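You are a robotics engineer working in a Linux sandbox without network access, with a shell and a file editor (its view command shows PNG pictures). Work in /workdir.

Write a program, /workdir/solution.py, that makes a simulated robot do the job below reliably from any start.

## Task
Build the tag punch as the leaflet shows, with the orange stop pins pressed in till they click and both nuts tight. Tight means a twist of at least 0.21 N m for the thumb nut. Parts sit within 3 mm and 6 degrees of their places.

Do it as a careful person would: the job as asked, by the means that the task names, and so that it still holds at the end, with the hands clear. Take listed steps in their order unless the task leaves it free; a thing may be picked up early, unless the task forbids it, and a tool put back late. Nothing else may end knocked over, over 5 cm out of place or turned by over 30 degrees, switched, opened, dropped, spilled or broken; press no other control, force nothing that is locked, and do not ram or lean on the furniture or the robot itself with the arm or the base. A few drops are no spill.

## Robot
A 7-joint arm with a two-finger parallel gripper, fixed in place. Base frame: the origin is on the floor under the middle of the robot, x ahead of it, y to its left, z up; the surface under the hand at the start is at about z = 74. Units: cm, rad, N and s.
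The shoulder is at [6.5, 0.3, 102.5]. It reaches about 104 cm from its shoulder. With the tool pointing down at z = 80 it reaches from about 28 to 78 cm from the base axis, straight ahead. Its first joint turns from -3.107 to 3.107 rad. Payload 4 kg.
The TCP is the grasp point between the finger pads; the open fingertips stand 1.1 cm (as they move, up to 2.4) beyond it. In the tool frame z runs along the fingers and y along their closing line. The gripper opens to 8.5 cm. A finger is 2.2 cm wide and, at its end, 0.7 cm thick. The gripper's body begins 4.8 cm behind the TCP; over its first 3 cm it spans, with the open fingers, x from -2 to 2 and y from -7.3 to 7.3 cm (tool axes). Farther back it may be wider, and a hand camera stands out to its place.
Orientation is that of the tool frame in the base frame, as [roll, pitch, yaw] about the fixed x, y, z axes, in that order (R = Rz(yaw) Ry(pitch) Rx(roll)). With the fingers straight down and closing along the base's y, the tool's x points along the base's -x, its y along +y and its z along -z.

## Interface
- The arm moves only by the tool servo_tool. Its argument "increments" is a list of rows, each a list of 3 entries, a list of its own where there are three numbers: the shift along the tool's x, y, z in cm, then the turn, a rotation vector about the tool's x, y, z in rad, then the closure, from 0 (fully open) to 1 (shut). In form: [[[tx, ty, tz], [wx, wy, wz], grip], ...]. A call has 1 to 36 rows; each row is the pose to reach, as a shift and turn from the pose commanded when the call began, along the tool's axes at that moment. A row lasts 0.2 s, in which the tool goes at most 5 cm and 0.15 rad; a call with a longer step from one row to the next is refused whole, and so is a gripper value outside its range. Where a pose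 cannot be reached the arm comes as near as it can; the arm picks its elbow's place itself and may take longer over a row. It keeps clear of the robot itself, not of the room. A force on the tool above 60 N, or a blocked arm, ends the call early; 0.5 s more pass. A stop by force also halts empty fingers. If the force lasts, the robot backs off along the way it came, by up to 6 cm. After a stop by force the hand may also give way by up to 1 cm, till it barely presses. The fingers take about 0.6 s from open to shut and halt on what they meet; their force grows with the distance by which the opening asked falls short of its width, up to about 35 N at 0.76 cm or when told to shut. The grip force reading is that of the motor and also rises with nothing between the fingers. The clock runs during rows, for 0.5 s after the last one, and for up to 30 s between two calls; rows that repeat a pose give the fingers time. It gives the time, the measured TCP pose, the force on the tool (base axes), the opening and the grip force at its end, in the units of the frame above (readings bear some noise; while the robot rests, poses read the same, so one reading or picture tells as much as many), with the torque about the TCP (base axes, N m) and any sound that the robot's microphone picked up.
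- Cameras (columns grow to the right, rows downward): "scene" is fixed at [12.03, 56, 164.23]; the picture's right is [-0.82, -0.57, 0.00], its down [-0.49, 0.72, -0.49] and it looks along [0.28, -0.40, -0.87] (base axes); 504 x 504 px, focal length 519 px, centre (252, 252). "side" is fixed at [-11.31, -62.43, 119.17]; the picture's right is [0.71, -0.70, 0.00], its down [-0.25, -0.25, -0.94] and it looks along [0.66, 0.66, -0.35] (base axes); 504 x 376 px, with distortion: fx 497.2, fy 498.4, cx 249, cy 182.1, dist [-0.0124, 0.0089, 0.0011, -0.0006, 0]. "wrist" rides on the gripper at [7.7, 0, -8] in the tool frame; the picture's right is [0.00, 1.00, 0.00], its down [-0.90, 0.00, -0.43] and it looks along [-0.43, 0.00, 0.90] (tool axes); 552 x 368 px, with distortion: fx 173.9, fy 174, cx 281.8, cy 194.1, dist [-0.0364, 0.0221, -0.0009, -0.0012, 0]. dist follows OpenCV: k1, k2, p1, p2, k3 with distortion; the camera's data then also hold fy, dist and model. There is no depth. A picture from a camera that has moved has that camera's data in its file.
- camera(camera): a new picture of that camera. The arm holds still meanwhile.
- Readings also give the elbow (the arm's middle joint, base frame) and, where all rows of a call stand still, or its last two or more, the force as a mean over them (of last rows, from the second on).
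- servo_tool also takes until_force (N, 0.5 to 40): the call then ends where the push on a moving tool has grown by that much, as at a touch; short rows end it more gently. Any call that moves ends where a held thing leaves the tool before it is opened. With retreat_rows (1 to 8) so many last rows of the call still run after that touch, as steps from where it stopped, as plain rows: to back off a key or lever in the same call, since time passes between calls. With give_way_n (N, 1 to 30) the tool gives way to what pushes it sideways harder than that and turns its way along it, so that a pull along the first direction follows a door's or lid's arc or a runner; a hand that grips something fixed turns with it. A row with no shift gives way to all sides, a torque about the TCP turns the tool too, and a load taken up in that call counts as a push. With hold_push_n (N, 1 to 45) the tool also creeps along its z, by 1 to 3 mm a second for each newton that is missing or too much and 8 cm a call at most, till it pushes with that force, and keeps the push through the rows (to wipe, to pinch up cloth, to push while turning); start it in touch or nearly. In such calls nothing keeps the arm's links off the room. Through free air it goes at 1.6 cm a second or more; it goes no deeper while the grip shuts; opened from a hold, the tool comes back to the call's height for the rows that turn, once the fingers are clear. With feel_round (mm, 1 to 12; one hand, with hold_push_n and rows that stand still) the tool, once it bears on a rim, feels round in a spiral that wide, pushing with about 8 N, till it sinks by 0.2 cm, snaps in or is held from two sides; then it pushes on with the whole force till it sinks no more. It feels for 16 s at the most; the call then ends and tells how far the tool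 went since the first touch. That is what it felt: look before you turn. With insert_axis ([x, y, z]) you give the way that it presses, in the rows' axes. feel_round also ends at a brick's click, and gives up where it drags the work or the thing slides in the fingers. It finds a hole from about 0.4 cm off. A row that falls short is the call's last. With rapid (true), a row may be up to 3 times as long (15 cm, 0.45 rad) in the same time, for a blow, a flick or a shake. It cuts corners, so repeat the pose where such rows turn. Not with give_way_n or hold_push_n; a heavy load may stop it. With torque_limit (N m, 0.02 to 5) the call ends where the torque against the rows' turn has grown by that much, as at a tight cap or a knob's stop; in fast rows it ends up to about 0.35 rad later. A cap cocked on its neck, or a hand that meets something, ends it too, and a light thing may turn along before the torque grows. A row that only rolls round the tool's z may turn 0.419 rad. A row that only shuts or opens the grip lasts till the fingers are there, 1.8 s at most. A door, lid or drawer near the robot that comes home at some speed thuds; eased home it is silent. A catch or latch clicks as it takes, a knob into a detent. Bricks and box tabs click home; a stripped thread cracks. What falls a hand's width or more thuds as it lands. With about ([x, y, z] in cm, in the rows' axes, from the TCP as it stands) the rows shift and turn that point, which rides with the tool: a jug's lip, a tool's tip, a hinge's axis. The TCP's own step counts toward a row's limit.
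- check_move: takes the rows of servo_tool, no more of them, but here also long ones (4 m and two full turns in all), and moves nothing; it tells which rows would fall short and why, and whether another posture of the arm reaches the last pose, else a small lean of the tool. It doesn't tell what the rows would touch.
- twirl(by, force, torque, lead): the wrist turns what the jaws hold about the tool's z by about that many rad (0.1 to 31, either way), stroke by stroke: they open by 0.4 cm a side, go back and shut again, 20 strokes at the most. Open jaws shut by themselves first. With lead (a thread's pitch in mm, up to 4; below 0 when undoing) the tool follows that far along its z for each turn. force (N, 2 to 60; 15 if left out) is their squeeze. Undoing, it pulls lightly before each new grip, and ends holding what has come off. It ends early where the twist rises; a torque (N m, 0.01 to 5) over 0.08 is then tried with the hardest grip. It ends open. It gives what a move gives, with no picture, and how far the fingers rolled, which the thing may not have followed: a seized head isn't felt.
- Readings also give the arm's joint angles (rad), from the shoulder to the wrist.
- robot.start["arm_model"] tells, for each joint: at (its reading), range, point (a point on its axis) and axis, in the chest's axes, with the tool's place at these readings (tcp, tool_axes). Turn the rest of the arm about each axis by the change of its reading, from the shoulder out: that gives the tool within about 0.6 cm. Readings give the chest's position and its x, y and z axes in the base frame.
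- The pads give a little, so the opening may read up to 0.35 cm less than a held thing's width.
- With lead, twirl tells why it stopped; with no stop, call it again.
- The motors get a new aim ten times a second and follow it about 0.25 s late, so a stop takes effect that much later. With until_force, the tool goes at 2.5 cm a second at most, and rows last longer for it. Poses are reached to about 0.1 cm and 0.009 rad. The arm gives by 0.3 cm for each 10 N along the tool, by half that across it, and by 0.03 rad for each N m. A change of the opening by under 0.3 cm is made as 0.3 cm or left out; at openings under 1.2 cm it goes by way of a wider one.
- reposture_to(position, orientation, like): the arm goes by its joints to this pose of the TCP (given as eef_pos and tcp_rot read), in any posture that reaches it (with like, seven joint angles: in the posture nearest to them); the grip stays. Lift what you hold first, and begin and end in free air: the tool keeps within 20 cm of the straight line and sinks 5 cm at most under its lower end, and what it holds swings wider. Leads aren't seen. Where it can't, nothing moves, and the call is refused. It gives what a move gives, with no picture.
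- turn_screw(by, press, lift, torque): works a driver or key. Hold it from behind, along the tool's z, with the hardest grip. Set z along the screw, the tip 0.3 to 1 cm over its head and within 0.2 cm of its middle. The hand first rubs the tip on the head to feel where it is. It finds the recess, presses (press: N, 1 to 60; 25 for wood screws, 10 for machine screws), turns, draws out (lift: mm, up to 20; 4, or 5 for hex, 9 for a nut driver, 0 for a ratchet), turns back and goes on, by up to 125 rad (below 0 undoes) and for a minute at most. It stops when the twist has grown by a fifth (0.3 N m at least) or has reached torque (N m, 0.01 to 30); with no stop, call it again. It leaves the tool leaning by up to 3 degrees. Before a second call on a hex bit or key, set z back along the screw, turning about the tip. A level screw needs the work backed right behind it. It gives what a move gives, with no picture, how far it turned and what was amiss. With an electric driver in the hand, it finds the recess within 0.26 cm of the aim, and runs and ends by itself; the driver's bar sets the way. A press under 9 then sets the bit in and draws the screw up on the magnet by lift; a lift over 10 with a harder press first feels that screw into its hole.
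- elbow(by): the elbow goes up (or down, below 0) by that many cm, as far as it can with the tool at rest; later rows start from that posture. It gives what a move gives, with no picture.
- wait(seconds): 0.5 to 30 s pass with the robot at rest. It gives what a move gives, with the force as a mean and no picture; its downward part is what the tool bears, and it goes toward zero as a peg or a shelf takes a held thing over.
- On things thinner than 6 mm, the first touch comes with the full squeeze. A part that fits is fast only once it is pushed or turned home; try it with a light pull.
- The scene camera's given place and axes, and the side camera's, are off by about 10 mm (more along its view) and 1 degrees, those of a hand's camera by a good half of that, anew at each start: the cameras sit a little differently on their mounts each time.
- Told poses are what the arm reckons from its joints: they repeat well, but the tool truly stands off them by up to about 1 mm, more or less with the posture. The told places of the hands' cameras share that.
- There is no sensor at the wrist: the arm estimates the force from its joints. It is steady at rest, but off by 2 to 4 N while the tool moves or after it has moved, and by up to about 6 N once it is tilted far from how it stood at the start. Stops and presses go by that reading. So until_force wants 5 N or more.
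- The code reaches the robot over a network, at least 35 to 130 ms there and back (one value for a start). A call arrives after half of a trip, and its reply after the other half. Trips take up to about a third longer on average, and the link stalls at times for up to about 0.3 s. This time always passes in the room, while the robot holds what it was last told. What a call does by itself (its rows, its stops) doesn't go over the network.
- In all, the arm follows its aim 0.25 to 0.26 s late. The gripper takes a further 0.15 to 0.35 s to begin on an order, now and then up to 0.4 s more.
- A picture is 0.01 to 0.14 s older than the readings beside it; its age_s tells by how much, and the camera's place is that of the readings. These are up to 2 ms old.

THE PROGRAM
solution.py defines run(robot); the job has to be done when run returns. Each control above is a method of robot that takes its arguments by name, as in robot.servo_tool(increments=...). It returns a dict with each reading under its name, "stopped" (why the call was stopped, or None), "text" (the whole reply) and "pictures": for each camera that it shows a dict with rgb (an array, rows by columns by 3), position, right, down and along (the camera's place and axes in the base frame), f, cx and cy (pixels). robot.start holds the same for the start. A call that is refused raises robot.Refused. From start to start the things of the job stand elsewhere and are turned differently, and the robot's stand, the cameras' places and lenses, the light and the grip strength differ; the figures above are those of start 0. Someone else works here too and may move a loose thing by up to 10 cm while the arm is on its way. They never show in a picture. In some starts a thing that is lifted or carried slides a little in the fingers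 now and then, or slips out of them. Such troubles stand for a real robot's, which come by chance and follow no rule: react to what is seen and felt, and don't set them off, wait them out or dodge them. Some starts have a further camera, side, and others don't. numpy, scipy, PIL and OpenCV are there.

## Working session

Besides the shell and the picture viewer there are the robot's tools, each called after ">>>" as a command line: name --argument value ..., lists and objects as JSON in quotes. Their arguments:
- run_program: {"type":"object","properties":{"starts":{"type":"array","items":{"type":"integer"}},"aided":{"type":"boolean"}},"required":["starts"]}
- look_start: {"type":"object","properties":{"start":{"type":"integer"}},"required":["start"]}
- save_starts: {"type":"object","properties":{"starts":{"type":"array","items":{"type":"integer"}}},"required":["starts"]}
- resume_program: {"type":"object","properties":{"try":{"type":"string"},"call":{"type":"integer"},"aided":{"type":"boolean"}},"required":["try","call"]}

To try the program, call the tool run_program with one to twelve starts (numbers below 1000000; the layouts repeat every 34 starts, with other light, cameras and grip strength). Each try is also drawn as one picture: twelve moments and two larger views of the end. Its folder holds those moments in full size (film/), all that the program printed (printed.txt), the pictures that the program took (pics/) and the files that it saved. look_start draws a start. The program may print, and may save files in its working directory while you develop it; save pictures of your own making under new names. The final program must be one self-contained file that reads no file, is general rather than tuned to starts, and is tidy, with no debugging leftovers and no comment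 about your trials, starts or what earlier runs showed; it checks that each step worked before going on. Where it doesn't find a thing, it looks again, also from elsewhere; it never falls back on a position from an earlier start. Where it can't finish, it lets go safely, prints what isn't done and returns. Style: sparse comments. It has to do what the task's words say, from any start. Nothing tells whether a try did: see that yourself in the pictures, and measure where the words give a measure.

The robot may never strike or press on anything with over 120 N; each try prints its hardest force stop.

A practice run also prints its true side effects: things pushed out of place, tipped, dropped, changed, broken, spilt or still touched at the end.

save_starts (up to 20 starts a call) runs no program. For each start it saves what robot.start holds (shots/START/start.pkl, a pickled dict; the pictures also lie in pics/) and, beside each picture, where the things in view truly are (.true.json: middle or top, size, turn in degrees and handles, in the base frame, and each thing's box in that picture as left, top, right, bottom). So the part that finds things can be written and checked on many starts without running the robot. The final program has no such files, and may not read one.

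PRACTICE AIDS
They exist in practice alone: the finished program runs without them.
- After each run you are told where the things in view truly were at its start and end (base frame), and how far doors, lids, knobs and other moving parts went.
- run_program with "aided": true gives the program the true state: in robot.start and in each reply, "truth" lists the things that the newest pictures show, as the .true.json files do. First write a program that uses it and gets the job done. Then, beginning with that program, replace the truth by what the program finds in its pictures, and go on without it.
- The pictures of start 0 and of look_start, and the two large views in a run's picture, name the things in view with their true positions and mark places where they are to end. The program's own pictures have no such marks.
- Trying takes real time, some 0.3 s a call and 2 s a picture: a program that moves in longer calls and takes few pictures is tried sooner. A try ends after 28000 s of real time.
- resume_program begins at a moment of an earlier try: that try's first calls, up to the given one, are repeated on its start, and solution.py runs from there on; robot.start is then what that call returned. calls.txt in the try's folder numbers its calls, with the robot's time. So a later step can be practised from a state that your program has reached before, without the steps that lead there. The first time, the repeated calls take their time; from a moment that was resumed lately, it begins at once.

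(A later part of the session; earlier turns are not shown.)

View /workdir/v/o.png

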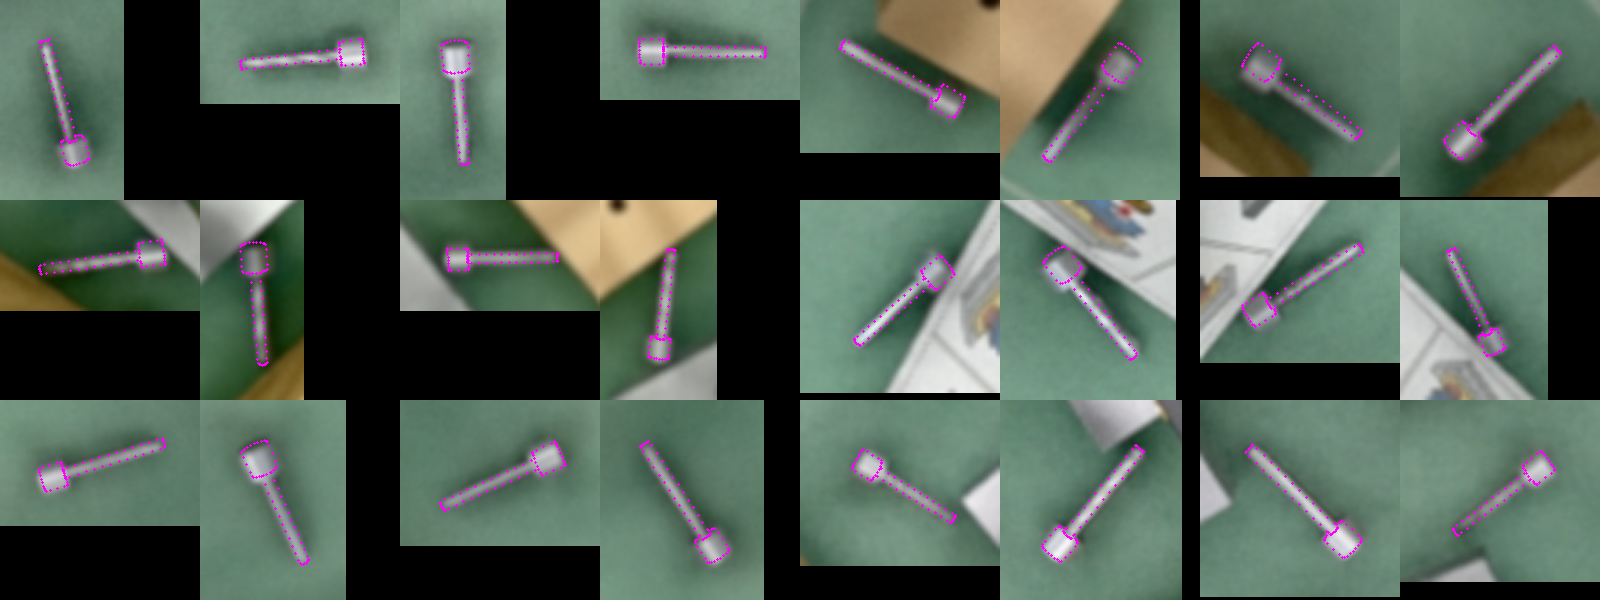

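```bash
cd /workdir && ls && wc -l src/* && cat build.py && cat src/10_geometry.py src/15_parts.py
```

```text
__pycache__
bak
build.py
dev.py
dev_collect.py
e1.py
e2.py
e3.py
e4.py
e5.py
e6.py
e7.py
e8.py
ed.py
g1.py
g2.py
g3.py
lg.py
mont.py
p_base.pkl
pic.py
pics
pp.py
replay.py
rp.py
runs
shots
sn.py
solution.py
src
st.py
start0
t1.py
t10.py
t11.py
t12.py
t13.py
t14.py
t15.py
t16.py
t17.py
t18.py
t19.py
t2.py
t20.py
t21.py
t22.py
t23.py
t3.py
t30.py
t31.py
t32.py
t33.py
t34.py
t35.py
t36.py
t37.py
t38.py
t39.py
t4.py
t40.py
t41.py
t42.py
t43.py
t44.py
t5.py
t6.py
t7.py
t8.py
t9.py
tp.py
truth.py
v
x1.py
xe.py
xlib.py
xt.py
xv.py
  185 src/10_geometry.py
  159 src/15_parts.py
  165 src/20_arm.py
  171 src/30_vision.py
  150 src/40_plan.py
  240 src/45_bench.py
   32 src/50_room.py
  159 src/55_grips.py
  445 src/60_job.py
 1706 total
import glob,sys
mode=sys.argv[1] if len(sys.argv)>1 else ''
s=''.join(open(f).read() for f in sorted(glob.glob('/workdir/src/[1-8]*.py')))
if mode=='final': s=''.join(l for l in s.splitlines(True) if not l.rstrip().endswith('#D'))
else: s+=open('/workdir/dev.py').read()+(open(f'/workdir/dev_{mode}.py').read() if mode else '')
compile(s,'solution.py','exec'); open('/workdir/solution.py','w').write(s); print(mode or 'dev',len(s.splitlines()),'lines')
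"""Builds the tag punch: finds the parts with the hand camera, then fits them in the leaflet's order."""
from dataclasses import dataclass
from functools import cached_property

import cv2
import numpy as np
from scipy.spatial.transform import Rotation

TABLE = 74.0
UP = np.array([0.0, 0.0, 1.0])


class Setback(Exception):
    """A step did not work out; the text says what was seen or felt."""

    def __init__(self, text, hand=None):
        super().__init__(text)
        self.hand = hand  # the pose that the hand could not get to, if that was the trouble


# ---------------------------------------------------------------- geometry

def wrap(angle):
    return (angle + np.pi) % (2 * np.pi) - np.pi


def turn(vector):
    return cv2.Rodrigues(np.asarray(vector, float))[0]


def turn_of(matrix):
    return Rotation.from_matrix(matrix).as_rotvec()


def unit(vector):
    return vector / np.maximum(np.linalg.norm(vector, axis=-1, keepdims=True), 1e-9)


def flat(angle):
    return np.array([np.cos(angle), np.sin(angle), 0.0])


def apart(a, b):
    return float(np.hypot(a[0] - b[0], a[1] - b[1]))


class Pose:
    def __init__(self, p=(0, 0, 0), R=None):
        self.p = np.array(p, float)
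        self.R = np.eye(3) if R is None else np.array(R, float)

    def __mul__(self, other):
        return Pose(self.at(other.p), self.R @ other.R)

    def at(self, points):
        return np.asarray(points, float) @ self.R.T + self.p

    def local(self, points):
        return (np.asarray(points, float) - self.p) @ self.R

    def inverse(self):
        return Pose(-self.p @ self.R, self.R.T)

    def moved(self, shift):
        return Pose(self.p + shift, self.R)

    def raised(self, by):
        return self.moved(by * UP)

    @property
    def yaw(self):
        return float(np.arctan2(self.R[1, 0], self.R[0, 0]))

    @property
    def tilt(self):
        return float(np.arccos(np.clip(abs(self.R[2, 2]), 0, 1)))


def angle_between(a, b):
    return float(np.arccos(np.clip((np.trace(a.R.T @ b.R) - 1) / 2, -1, 1)))


def level(p, yaw=0.0):
    return Pose(p, turn(yaw * UP))


def between(a, b, step):
    spin = turn_of(a.R.T @ b.R)
    n = int(max(1, np.ceil(np.linalg.norm(b.p - a.p) / step), np.ceil(np.linalg.norm(spin) / 0.14)))
    return [Pose(a.p + (b.p - a.p) * k / n, a.R @ turn(spin * k / n)) for k in range(1, n + 1)]


def hand_axes(heading, lean=0.0):
    """Fingers down, the camera on the side of heading; lean swings the fingers toward that side."""
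    return turn(heading * UP) @ np.diag([1.0, -1.0, -1.0]) @ turn([0, lean, 0])


@dataclass
class Solid:
    """A box, or a drum about its z axis."""
    frame: Pose
    half: np.ndarray
    round: bool = False

    def placed(self, pose):
        return Solid(pose * self.frame, self.half, self.round)

    def distance(self, points):
        d = np.abs(self.frame.local(points))
        if self.round:
            d = np.stack([np.hypot(d[..., 0], d[..., 1]) - self.half[0], d[..., 2] - self.half[2]], -1)
        else:
            d = d - self.half
        return np.linalg.norm(np.maximum(d, 0), axis=-1) + np.minimum(d.max(-1), 0)

    def entry(self, points, eye, swell):
        """How much of the way from eye to each point lies before the solid."""
        half, origin = self.half + swell, self.frame.local(eye)
        ray = self.frame.local(points) - origin
        ray[np.abs(ray) < 1e-9] = 1e-9
        a, b = (-half - origin) / ray, (half - origin) / ray
        enter, leave = np.minimum(a, b).max(1), np.maximum(a, b).min(1)
        if self.round:
            square = (ray[:, :2] ** 2).sum(1)
            middle = -(ray[:, :2] @ origin[:2]) / square
            chord = np.sqrt(np.maximum(middle ** 2 - (origin[:2] @ origin[:2] - half[0] ** 2) / square, 0))
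            enter, leave = np.maximum(enter, middle - chord), np.minimum(leave, middle + chord)
        return np.where((enter < leave) & (leave > 0), enter, 1.0)

    def skin(self, spacing):
        """Points spread over the surface."""
        counts = np.ceil(2 * self.half / spacing).astype(int) + 1
        if self.round:
            counts[:2] = max(counts[0], 5)
        grid = np.stack(np.meshgrid(*[np.linspace(-1, 1, n) for n in counts]), -1).reshape(-1, 3)
        grid = grid[np.abs(grid).max(1) > 0.999]
        if self.round:
            grid[:, :2] = unit(grid[:, :2]) * np.abs(grid[:, :2]).max(1, keepdims=True)
        return self.frame.at(grid * self.half)


def box(x, y, z):
    spans = np.sort(np.array([x, y, z], float))
    return Solid(Pose(spans.mean(1)), np.diff(spans).ravel() / 2)


def drum(radius, low, high, x=0.0, y=0.0):
    return Solid(Pose((x, y, (low + high) / 2)), np.array([radius, radius, (high - low) / 2]), True)


def lowest(solids, pose):
    """The height of the lowest corner of these solids when their frame is at pose."""
    return min(pose.at(solid.frame.p)[2] - np.abs(pose.R[2] @ solid.frame.R) @ solid.half for solid in solids)


def free_way(points, eye, solids, swell):
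    way = np.ones(len(points))
    for solid in solids:
        way = np.minimum(way, solid.entry(points, eye, swell))
    return way


def hidden(points, eye, solids, swell):
    return free_way(points, eye, solids, swell) < 1


def finger_reach(opening):
    """How far the fingertips stand beyond the TCP; they swing on a parallel linkage."""
    return float(np.sqrt(5.715 ** 2 - (opening / 2 - 0.5) ** 2) - 3.27)


def finger_solids(opening):
    tip, gap = finger_reach(opening), opening / 2
    solids = [box((-1.95, 1.95), (-7.2, 7.2), (-10.4, -5.2))]
    for s in (-1, 1):
        solids += [box((-1.1, 1.1), (s * gap, s * (gap + 0.72)), (tip - 3.8, tip)),
                   box((-0.8, 0.8), (s * gap, s * (gap + 1.35)), (tip - 3.8, tip - 0.5)),
                   box((-1.5, 1.5), (s * gap, s * (gap + 3.2)), (tip - 5.2, tip - 3.7)),
                   box((-1.95, 1.95), (s * min(gap, 1.0), s * min(gap + 4.5, 7.4)), (tip - 7.6, tip - 5.0))]
    return solids


HAND_BODY = [drum(3.9, -16, -10.2), drum(4.7, -34, -16), box((-5.6, -1.9), (-1.8, 1.8), (-12.6, -8.6)),
             box((6.4, 10.1), (-1.6, 1.6), (-12, -8.2)), box((3.7, 6.5), (-0.8, 0.8), (-12.5, -10)),
             box((3.7, 8.3), (-4.7, 4.7), (-17.6, -13.3))]


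# ---------------------------------------------------------------- the parts

def circle(x, y, z, radius):
    a = np.linspace(0, 2 * np.pi, int(14 + 16 * radius), endpoint=False)
    return (np.c_[x + radius * np.cos(a), y + radius * np.sin(a), z + 0 * a], np.c_[-np.sin(a), np.cos(a), 0 * a])


def stroke(a, b):
    a, b = np.array(a, float), np.array(b, float)
    n = int(np.ceil(np.linalg.norm(b - a) / 0.35))
    return a + np.outer((np.arange(n) + 0.5) / n, b - a), np.tile(unit(b - a), (n, 1))


@dataclass(eq=False)
class Kind:
    """A part's shape, from the middle of its underside. The first solid is the one that is gripped."""
    name: str
    colour: str
    solids: list
    holes: list = ()
    plain: bool = False  # top and sides look alike, so that only the outline shows well
    stand: float = 0.0  # height of the rack or block that it is laid out on
    grip: float = 0.15  # height of the fingertips above its underside
    squeeze: float = 9.0
    slope: float = 0.0

    def __post_init__(self):
        self.body = self.solids[0]
        self.round = self.body.round
        self.width = 2 * self.body.half[1]
        self.centre = self.body.frame.p
        self.height = self.centre[2] + self.body.half[2]
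        self.reversible = len(self.solids) == 1
        self.flip = Pose(2 * self.centre, turn([np.pi, 0, 0]))

    def lying(self, yaw=0.0):
        """The pose of a round part on its side, its middle over the origin. A punch leans on its tip."""
        return level(self.width / 2 * UP, yaw) * Pose(R=turn([0, np.pi / 2 - self.slope, 0])) * Pose(-self.centre)

    def edges(self, eye):
        """Points and tangents of the edges that show best from eye, in the part's own frame."""
        side = 1 if eye[2] > self.centre[2] else -1
        face = self.centre[2] + side * self.body.half[2]
        sidelong = self.round and abs(unit(eye - self.centre)[2]) < 0.55
        curves = [circle(x, y, face, radius) for x, y, radius in self.holes if not sidelong]
        for solid in self.solids:
            (x, y, z), (a, b, c) = solid.frame.p, solid.half
            near, far = z + side * c, z - side * c
            if solid.round:
                toward = np.arctan2(eye[1] - y, eye[0] - x)
                spread = np.arccos(min(1.0, a / max(apart(eye, (x, y)), 1e-6)))
                points, tangents = circle(x, y, near, a)
                facing = (points - (x, y, near)) @ flat(toward) > a * np.cos(spread)
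                rim = facing != (side * (eye[2] - near) > 0) if sidelong else slice(None)
                curves.append((points[rim], tangents[rim]))
                if self.plain or c > 3 * a or sidelong:
                    flanks = [np.array([x, y, 0]) + a * flat(toward + s * spread) for s in (-1, 1)]
                    curves += [stroke(p + near * UP, p + far * UP) for p in flanks if spread > 0.5]
                    curves.append((points[facing] + (far - near) * UP, tangents[facing]))
            else:
                corners = np.array([(a, b), (-a, b), (-a, -b), (a, -b), (a, b)]) + (x, y)
                facing = [eye[1] > y + b, eye[0] < x - a, eye[1] < y - b, eye[0] > x + a]
                for p, q, faces in zip(corners, corners[1:], facing):
                    at = far if self.plain and faces else near
                    curves.append(stroke((*p, at), (*q, at)))
        points, tangents = (np.vstack(part) for part in zip(*curves))
        shown = ~hidden(points, eye, self.solids, -0.03)
        return points[shown], tangents[shown]


POSTS = (-7.8, 7.8)
POCKETS = (-4.2, 0.0, 4.2)
PIN_HOLES = ((-4.0, 3.7), (4.0, 3.7))
BASE_TOP, POST_TOP, NUT_TIGHT, STUD_TOP = 2.2, 9.9, 10.35, 12.15
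LEAD = 0.125


def ring(name, colour, radius, height, bore, **more):
    return Kind(name, colour, [drum(radius, 0, height)], [(0, 0, bore)], **more)


def plate(name, colour, height, bore=None, **more):
    holes = [(x, 0, 0.64) for x in POSTS] + [(x, 0, bore) for x in POCKETS if bore]
    return Kind(name, colour, [box((-9.7, 9.7), (-2, 2), (0, height))], holes, stand=1.2, **more)


BASE = Kind("base", "other", [box((-10, 10), (-4.0, 5.2), (0, BASE_TOP))]
            + [drum(0.6, BASE_TOP, POST_TOP - 0.25, x) for x in POSTS]
            + [drum(0.29, STUD_TOP - 0.1, STUD_TOP, x) for x in POSTS],
            [(x, 0, 0.84) for x in POCKETS] + [(x, y, 0.33) for x, y in PIN_HOLES])
STUDS = [drum(0.4, POST_TOP - 0.25, STUD_TOP, x) for x in POSTS]
BUTTON = Kind("die button", "black", [drum(0.79, 0.03, 1.76)], [(0, 0, 0.37)], plain=True, grip=0.75)
COLLAR = ring("spacer collar", "yellow", 1.17, 0.8, 0.67, grip=0.12)
SPRING = Kind("rubber spring", "red", [drum(1.38, 0.15, 2.3)], [(0, 0, 0.62)], plain=True, grip=0.5, squeeze=0.65)
WASHER = ring("washer", "grey", 1.17, 0.4, 0.46, stand=1.1, grip=-0.25)
NUT = ring("thumb nut", "yellow", 1.46, 1.5, 0.47, grip=0.3)
PIN = Kind("stop pin", "orange", [drum(0.69, 0.8, 2.6), drum(0.28, 0, 0.8)], plain=True, stand=3.6, grip=1.25)
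PUNCH = Kind("hole punch", "grey", [drum(0.62, 3.9, 4.75), drum(0.25, 0, 3.9)], grip=3.95, slope=0.097)
# On its side the polished punch mirrors the table, so that only its upper part shows.
GLINT = Kind("hole punch", "grey", [drum(0.46, 3.9, 4.75), drum(0.18, 0, 3.9)])
DIE_PLATE = plate("die plate", "grey", 0.8, 0.86)
STRIPPER = plate("stripper plate", "yellow", 0.8, 0.36)
PUNCH_PLATE = plate("punch plate", "black", 0.8, 0.32, plain=True)
HEAD_PLATE = plate("head plate", "blue", 1.2, grip=0.3)
BLOCK = Kind("pin block", "timber", [box((-11.1, 11.1), (-2.2, 2.2), (0, 4.4))])
STAND = Kind("washer stand", "timber", [box((-5, 5), (-1, 1), (0, 0.4))]
             + [box((x - 0.7, x + 0.7), (-1.8, 1.8), (0, 1.1)) for x in (-3, 3)])
HOLDERS = {PIN: BLOCK, WASHER: STAND}
LEAFLET = Kind("leaflet", "white", [box((-21, 21), (0, 29.7), (-0.3, 0))])


@dataclass(eq=False)
class Thing:
    kind: Kind
    pose: Pose
    views: tuple = ()  # the close pictures in which it was made out, if it had to be searched for

    @property
    def solids(self):
        return [solid.placed(self.pose) for solid in self.kind.solids]

    @property
    def middle(self):
        return self.pose.at(self.kind.centre)

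    @property
    def fallen(self):
        return self.kind.round and self.pose.R[2, 2] < 0.999


@dataclass(eq=False)
class Seat:
    """A part's place in the base's frame."""
    kind: Kind
    x: float
    y: float
    z: float
    gates: tuple  # heights at which it may catch on its way down
    catch: float  # how far off it may be and still go in
    drop: float = 0.0  # the last of the way, where the fingers cannot follow

    def pose(self, z, spin=0.0):
        return level((self.x, self.y, z), spin)


ON_POSTS = (STUD_TOP, POST_TOP)
SEATS = [*[Seat(BUTTON, x, 0, 1.2, (BASE_TOP,), 0.05, 0.42) for x in POCKETS],
         *[Seat(PIN, x, y, 1.4, (BASE_TOP,), 0.09) for x, y in PIN_HOLES],
         Seat(DIE_PLATE, 0, 0, 2.2, (*ON_POSTS, 3.0), 0.08),
         *[Seat(COLLAR, x, 0, 3.0, ON_POSTS, 0.1, 2.1) for x in POSTS],
         Seat(STRIPPER, 0, 0, 3.8, ON_POSTS, 0.08),
         *[Seat(SPRING, x, 0, 4.6, ON_POSTS, 0.1, 0.15) for x in POSTS],
         Seat(PUNCH_PLATE, 0, 0, 7.0, ON_POSTS, 0.08),
         *[Seat(PUNCH, x, 0, 4.0, (7.8, 4.6), 0.08, 0.1) for x in POCKETS],
         Seat(HEAD_PLATE, 0, 0, 8.8, ON_POSTS, 0.08),
         *[Seat(WASHER, x, 0, 10.0, (STUD_TOP,), 0.1, 0.45) for x in POSTS],
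         *[Seat(NUT, x, 0, 11.07, (STUD_TOP,), 0.1) for x in POSTS]]
```

```bash
cd /workdir && cat src/20_arm.py src/30_vision.py
```

```text
# ---------------------------------------------------------------- the arm

class Arm:
    """Moves the tool in base coordinates and keeps the arm in its elbow-up posture."""
    UPPER, FORE, HAND = 42.08, 31.43, 30.95
    MOST_TWIST = 2.75

    def __init__(self, robot):
        self.robot = robot
        self.shoulder = np.array(robot.start["chest position"]) + [*robot.start["arm_model"]["point"][0][:2], 0]
        self.clicked = False
        self.read(robot.start)
        self.aim = self.pose
        self.closure = float(np.clip(1 - self.opening / 8.5, 0, 1))

    def read(self, reply):
        self.reply = reply
        self.pose = Pose(reply["eef_pos"], Rotation.from_euler("xyz", reply["tcp_rot"]).as_matrix())
        self.opening = reply["opening"]
        self.force = np.array(reply["wrist_force"])
        self.joints = reply["joint angles"]
        self.clicked |= any(line.startswith("heard") and ("snap" in line or "click" in line)
                            for line in reply["text"].lower().splitlines())

    def polar(self, p):
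        d = np.asarray(p)[:2] - self.shoulder[:2]
        return float(np.arctan2(d[1], d[0])), float(np.hypot(*d))

    def point(self, azimuth, radius, z):
        return np.array([*(self.shoulder + radius * flat(azimuth))[:2], z])

    def twist(self, pose):
        return wrap(pose.yaw - self.polar(pose.p)[0])

    def stretch(self, pose):
        return float(np.linalg.norm(pose.p - self.HAND * pose.R[:, 2] - self.shoulder))

    def reaches(self, pose):
        if not (25.2 < self.stretch(pose) < 72.3 and abs(self.twist(pose)) < self.MOST_TWIST - pose.tilt):
            return False
        if pose.tilt < 0.35:
            return True
        azimuth, shoulder, _, elbow = self.posture(pose)[:4]
        fingers = pose.R[:, 2] @ turn(azimuth * UP) @ turn([0, shoulder + elbow, 0])
        return -0.33 < fingers[2] < 0.97 and abs(np.arctan2(fingers[1], fingers[0])) < 1.9

    def drawn_in(self, pose):
        """The pose, shifted toward or away from the shoulder till the arm reaches it."""
        outward = flat(self.polar(pose.p)[0])
        for _ in range(80):
            stretch = self.stretch(pose)
            if 25.2 < stretch < 72.3:
                break
            pose = pose.moved(outward * (0.5 if stretch < 50 else -0.5))
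        return pose

    def posture(self, pose):
        wrist = pose.p - self.HAND * pose.R[:, 2]
        azimuth, radius = self.polar(wrist)
        d = np.clip(self.stretch(pose), 24.5, 73.4)
        elbow = np.arccos((d * d - self.UPPER ** 2 - self.FORE ** 2) / (2 * self.UPPER * self.FORE))
        shoulder = np.arctan2(radius, wrist[2] - self.shoulder[2]) - np.arcsin(self.FORE * np.sin(elbow) / d)
        return [azimuth, shoulder, 0.0, elbow, 0.0, np.pi - shoulder - elbow, self.twist(pose)]

    def unwind(self, pose):
        self.read(self.robot.reposture_to(position=pose.p.tolist(), like=[float(q) for q in self.posture(pose)],
                                          orientation=Rotation.from_matrix(pose.R).as_euler("xyz").tolist()))
        self.aim = pose

    def follow(self, poses, touching=False, **options):
        """Runs one row per pose; tells whether the last one was reached."""
        while poses:
            rows = []
            for pose in poses[:36]:
                spin = turn_of(self.aim.R.T @ pose.R)
                if np.linalg.norm(spin) > 2.8:
                    break
                rows.append([self.aim.local(pose.p).tolist(), spin.tolist(), self.closure])
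            self.read(self.robot.servo_tool(increments=rows, **options))
            self.aim, poses = poses[len(rows) - 1], poses[len(rows):]
            miss, spin = self.pose.p - self.aim.p, turn_of(self.aim.R.T @ self.pose.R)
            if self.reply["stopped"] or "out of reach" in self.reply["text"]:
                self.aim = self.pose
                return False
            if not touching:
                # The commanded pose is not told, so its estimate is drawn toward the measured one.
                far = np.linalg.norm(miss) > 0.15 or np.linalg.norm(spin) > 0.012
                gain = 1.0 if far else 0.15
                self.aim = Pose(self.aim.p + gain * miss, self.aim.R @ turn(gain * spin))
                if np.linalg.norm(miss) > 1.0 or np.linalg.norm(spin) > 0.05:
                    return False
        return True

    def line(self, goal, step=2.5, rest=0, **options):
        return self.follow(between(self.aim, goal, step) + [goal] * rest, **options)

    def move(self, goal, **options):
        if not self.line(goal, **options):
            raise Setback("the arm stopped short of its aim", goal)

    def ease(self, goal, limit=10, step=0.35):
        """Moves till the goal is reached or something resists; tells which. The force reading can stop it for nothing."""
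        start, way = self.aim, unit(goal.p - self.aim.p)
        for _ in range(3):
            before = self.pose
            if not self.line(goal, step, touching=True, until_force=limit):
                self.aim = Pose(start.p + way * ((self.pose.p - start.p) @ way), goal.R)
            if (goal.p - self.pose.p) @ way < 0.15:
                return True
            if np.linalg.norm(self.pose.p - before.p) < 0.15:
                break
        return False

    def press(self, place, most, floor):
        """Pushes down over place till a click, that force or that height. The arm bends aside under load."""
        idle = self.force
        while not self.clicked and self.force[2] - idle[2] < most and self.pose.p[2] > floor:
            x, y, _ = place - self.pose.p + 0.007 * (self.force - idle)
            if not self.line(self.aim.moved((x, y, -0.25)), step=0.1, touching=True) or self.aim.p[2] < floor - 2.6:
                break
            note("<%.2f %.2f %.2f F%s>" % (*(self.pose.p - place), (self.force - idle).round()), end="")  #D

    def relax(self):
        """Takes the load off whatever the hand bears on."""
        self.line(Pose(self.pose.p, self.aim.R), step=0.5, touching=True)

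    def shaft(self, pose, z):
        """Poses from this one up to the height z: straight up as far as the arm reaches, then inward."""
        n = int(np.ceil(max(z - pose.p[2], 0) / 2.5))
        return [pose] + [self.drawn_in(pose.raised((z - pose.p[2]) * k / n)) for k in range(1, n + 1)]

    def arc(self, start, goal):
        """Poses along an arc about the shoulder, the hand turning the way that the last joint allows."""
        def split(pose):
            return (np.array([*self.polar(pose.p), pose.p[2], self.twist(pose)]),
                    turn_of(hand_axes(pose.yaw).T @ pose.R))
        (a, lean_a), (b, lean_b) = split(start), split(goal)
        a[3] = self.joints[6] + wrap(a[3] - self.joints[6])
        d = b - a
        length = np.linalg.norm([d[0] * max(a[1], b[1]), d[1], d[2]])
        n = int(np.ceil(max(1, length / 3.5, (abs(d[0] + d[3]) + np.linalg.norm(lean_b - lean_a)) / 0.135)))
        poses = []
        for k in np.arange(1, n + 1) / n:
            azimuth, radius, z, twist = a + d * k
            axes = hand_axes(azimuth + twist) @ turn(lean_a + (lean_b - lean_a) * k)
            poses.append(self.drawn_in(Pose(self.point(azimuth, radius, z), axes)))
        return poses

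    def run(self, poses):
        rows = []
        for a, b in zip([self.aim] + poses, poses):
            rows += between(a, b, 4.0)
        return self.follow(rows)

    def twirl(self, by):
        """Turns a nut; gives how far, and whether the twist rose to tight."""
        self.read(self.robot.twirl(by=by, force=20, torque=0.3 if by > 0 else 0.45, lead=np.copysign(1.25, by)))
        self.aim = self.pose
        return abs(self.reply["fingers rolled"]), "torque asked" in (self.reply["stopped"] or "")

    def jaws(self, opening):
        self.closure = float(np.clip(1 - opening / 8.5, 0, 1))
        self.follow([self.aim], touching=True)


# ---------------------------------------------------------------- pictures

class Camera:
    """The hand camera; mount is how it really sits, against its told place."""

    def __init__(self, robot, arm):
        self.robot, self.arm = robot, arm
        self.mount = Pose()
        self.hands = []

    @property
    def to_hand(self):
        """The hand as seen from the camera's told place: a mean, since each pose reading bears some noise."""
        return Pose(np.mean([hand.p for hand in self.hands], 0), squared(np.mean([hand.R for hand in self.hands], 0)))

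    def look(self):
        picture = self.robot.camera(camera="wrist")["pictures"]["wrist"]
        self.hands.append(told_place(picture).inverse() * self.arm.pose)
        return View(picture, self, self.arm.opening)


def squared(matrix):
    u, _, vt = np.linalg.svd(matrix)
    return u @ vt


def told_place(picture):
    return Pose(picture["position"], squared(np.array([picture["right"], picture["down"], picture["along"]]).T))


class View:
    def __init__(self, picture, camera, opening):
        self.camera = camera
        # Blur mixes light, not pixel values, so edges are found in linear light.
        self.light = cv2.GaussianBlur((np.asarray(picture["rgb"], np.float32) / 255) ** 2.2, (0, 0), 0.5)
        self.image = 255 * self.light ** (1 / 2.2)
        self.told = told_place(picture)
        self.hand = self.told * camera.to_hand
        self.fingers = [solid.placed(self.hand) for solid in finger_solids(opening)]
        self.focus = np.array([picture["f"], picture.get("fy", picture["f"])])
        self.centre = np.array([picture["cx"], picture["cy"]]) - 0.5
        self.dist = np.array(picture.get("dist", np.zeros(5)), float)

    @property
    def eye(self):
        return self.told * self.camera.mount

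    @cached_property
    def colours(self):
        return colour_layers(self.light)

    def pixels(self, local):
        depth = np.maximum(local[..., 2], 1e-3)
        x, y = np.clip(local[..., 0] / depth, -3, 3), np.clip(local[..., 1] / depth, -3, 3)
        k1, k2, p1, p2 = self.dist[:4]
        r = x * x + y * y
        bulge = 1 + k1 * r + k2 * r * r
        return np.stack([x * bulge + 2 * p1 * x * y + p2 * (r + 2 * x * x),
                         y * bulge + p1 * (r + 2 * y * y) + 2 * p2 * x * y], -1) * self.focus + self.centre

    def project(self, points):
        return self.pixels(self.eye.local(points))

    def inside(self, pixels, border=2):
        return ((pixels > border) & (pixels < np.array(self.image.shape[1::-1]) - 1 - border)).all(-1)

    def sample(self, pixels, layer=None, smooth=cv2.INTER_LINEAR):
        return cv2.remap(self.image if layer is None else layer, pixels.astype(np.float32), None, smooth)

    def clear_of(self, solids, covers=()):
        """A layer that is 1 where neither the fingers nor these solids show; the covers may hide them."""
        height, width = self.image.shape[:2]
        pixels = np.stack(np.meshgrid(np.arange(1.5, width, 4), np.arange(1.5, height, 4)), -1)
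        rays = np.dstack([(pixels - self.centre) / self.focus, np.ones(pixels.shape[:2])])
        ends = self.eye.at(200 * rays).reshape(-1, 3)
        clear = free_way(ends, self.eye.p, self.fingers + list(solids), 0.3) >= free_way(ends, self.eye.p, covers, 0)
        clear = cv2.resize(clear.reshape(pixels.shape[:2]).astype(np.float32), (width, height))
        return cv2.erode((clear > 0.9).astype(np.float32), np.ones((5, 5)))

    def edges(self, kind, pose, others):
        """The visible edge points of a part, and their normals in the picture."""
        if kind is PUNCH and pose.tilt > 1:
            kind, pose = GLINT, pose.raised(0.16)
        eye = self.eye.p
        points, tangents = kind.edges(pose.local(eye))
        points, tangents = pose.at(points), tangents @ pose.R.T
        pixels = self.project(points)
        shown = self.inside(pixels, 5) & ~hidden(points, eye, self.fingers, 0.1) & ~hidden(points, eye, others, -0.02)
        along = unit(self.project(points + 0.01 * tangents) - pixels)
        return points[shown], (along[:, ::-1] * (1, -1))[shown]

    def nearest_edges(self, pixels, normals, reach):
        """Offsets along the normals to the best edge within reach, and its contrast."""
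        steps = np.arange(-reach - 1, reach + 1.01, 0.25)
        profile = self.sample(pixels[:, None] + steps[:, None] * normals[:, None], self.light, cv2.INTER_CUBIC)
        profile *= 116 / (np.abs(profile).mean(1, keepdims=True) + 0.004) ** 0.55
        slope = np.linalg.norm(profile[:, 4:] - profile[:, :-4], axis=2)
        before, here, after, offsets = slope[:, :-4], slope[:, 2:-2], slope[:, 4:], steps[4:-4]
        peaks = here * (here >= slope[:, 1:-3]) * (here >= slope[:, 3:-1])
        best = np.arange(len(pixels)), np.argmax(np.sqrt(peaks) * np.exp(-0.5 * (offsets / reach) ** 2), 1)
        bend = np.minimum(before[best] - 2 * here[best] + after[best], -1e-6)
        return offsets[best[1]] + 0.5 * np.clip(0.5 * (before[best] - after[best]) / bend, -1, 1), peaks[best]


def nudged(pose, step):
    return pose * Pose(step[:3], turn(step[3:6]))


def align(kind, pose, views, spans, others=()):
    """Shifts a part, by up to these spans, to where its edges match the pictures best."""
    steps = [np.linspace(-span, span, 2 * int(span / 0.1) + 1) for span in spans]
    shifts = np.stack(np.meshgrid(*steps), -1).reshape(-1, 3)
    score = np.zeros(len(shifts))
    for view in views:
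        points, normals = view.edges(kind, pose, others)
        if len(points):
            pixels = view.project(points + shifts[:, None])
            slope = np.linalg.norm(view.sample(pixels + 0.7 * normals) - view.sample(pixels - 0.7 * normals), axis=2)
            score += np.sqrt(np.minimum(slope, 60)).sum(1)
    return pose.moved(shifts[np.argmax(score)])


def likeness(kind, pose, views, others):
    """The share of the part's body that shows its colour."""
    points = pose.at(kind.centre + 0.7 * (kind.body.skin(0.8) - kind.centre))
    shades = []
    for view in views:
        pixels = view.project(points)
        shown = view.inside(pixels) & ~hidden(points, view.eye.p, view.fingers + others, -0.02)
        shades += list(view.sample(pixels[None], view.colours[kind.colour])[0, shown])
    return float(np.mean(shades)) if shades else 0.0


def fit(kind, pose, views, slack, others=(), reaches=(3, 2, 1.5, 1.5), pivot=(0, 0, 0), calibrate=False):
    """Fits a part's edges to the pictures. slack is how far it may shift and turn about pivot, on its own axes.

    Gives the pose and the share of its edges that the pictures bear out."""
    camera, hinge = views[0].camera, Pose(pivot)
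    scale = np.r_[slack, [1.0] * 3 + [0.03] * 3 if calibrate else []]
    start, mount, state, support = pose * hinge, camera.mount, np.zeros(len(scale)), 0.0

    def poses(x):
        x = x * scale
        return nudged(start, x) * hinge.inverse(), nudged(mount, x[6:]) if calibrate else mount

    for reach in reaches:
        pose, camera.mount = poses(state)
        varied = [poses(state + 1e-3 * axis) for axis in np.eye(len(scale))]
        rows = []
        for view in views:
            points, normals = view.edges(kind, pose, others)
            if len(points):
                pixels, own = view.project(points), pose.local(points)
                slopes = [((view.pixels((view.told * m).local(p.at(own))) - pixels) * normals).sum(1) / 1e-3
                          for p, m in varied]
                rows.append(np.column_stack([*view.nearest_edges(pixels, normals, reach), *slopes]))
        if sum(map(len, rows)) < 8:
            return pose, 0.0
        rows = np.vstack(rows)
        offsets, contrast, slopes = rows[:, 0], rows[:, 1], rows[:, 2:]
        step = np.zeros(len(scale))
        for _ in range(6):
            miss = offsets - slopes @ step
            weight = np.clip((contrast - 5) / 25, 0, 1) / (1 + (miss / (reach / 5)) ** 2) / 0.4 ** 2
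            step = np.linalg.solve(slopes.T * weight @ slopes + np.eye(len(scale)), slopes.T * weight @ offsets - state)
        state = state + step
        support = float(np.mean((np.abs(offsets - slopes @ step) < 0.7) & (contrast > 9)))
    pose, camera.mount = poses(state)
    return pose, support
```

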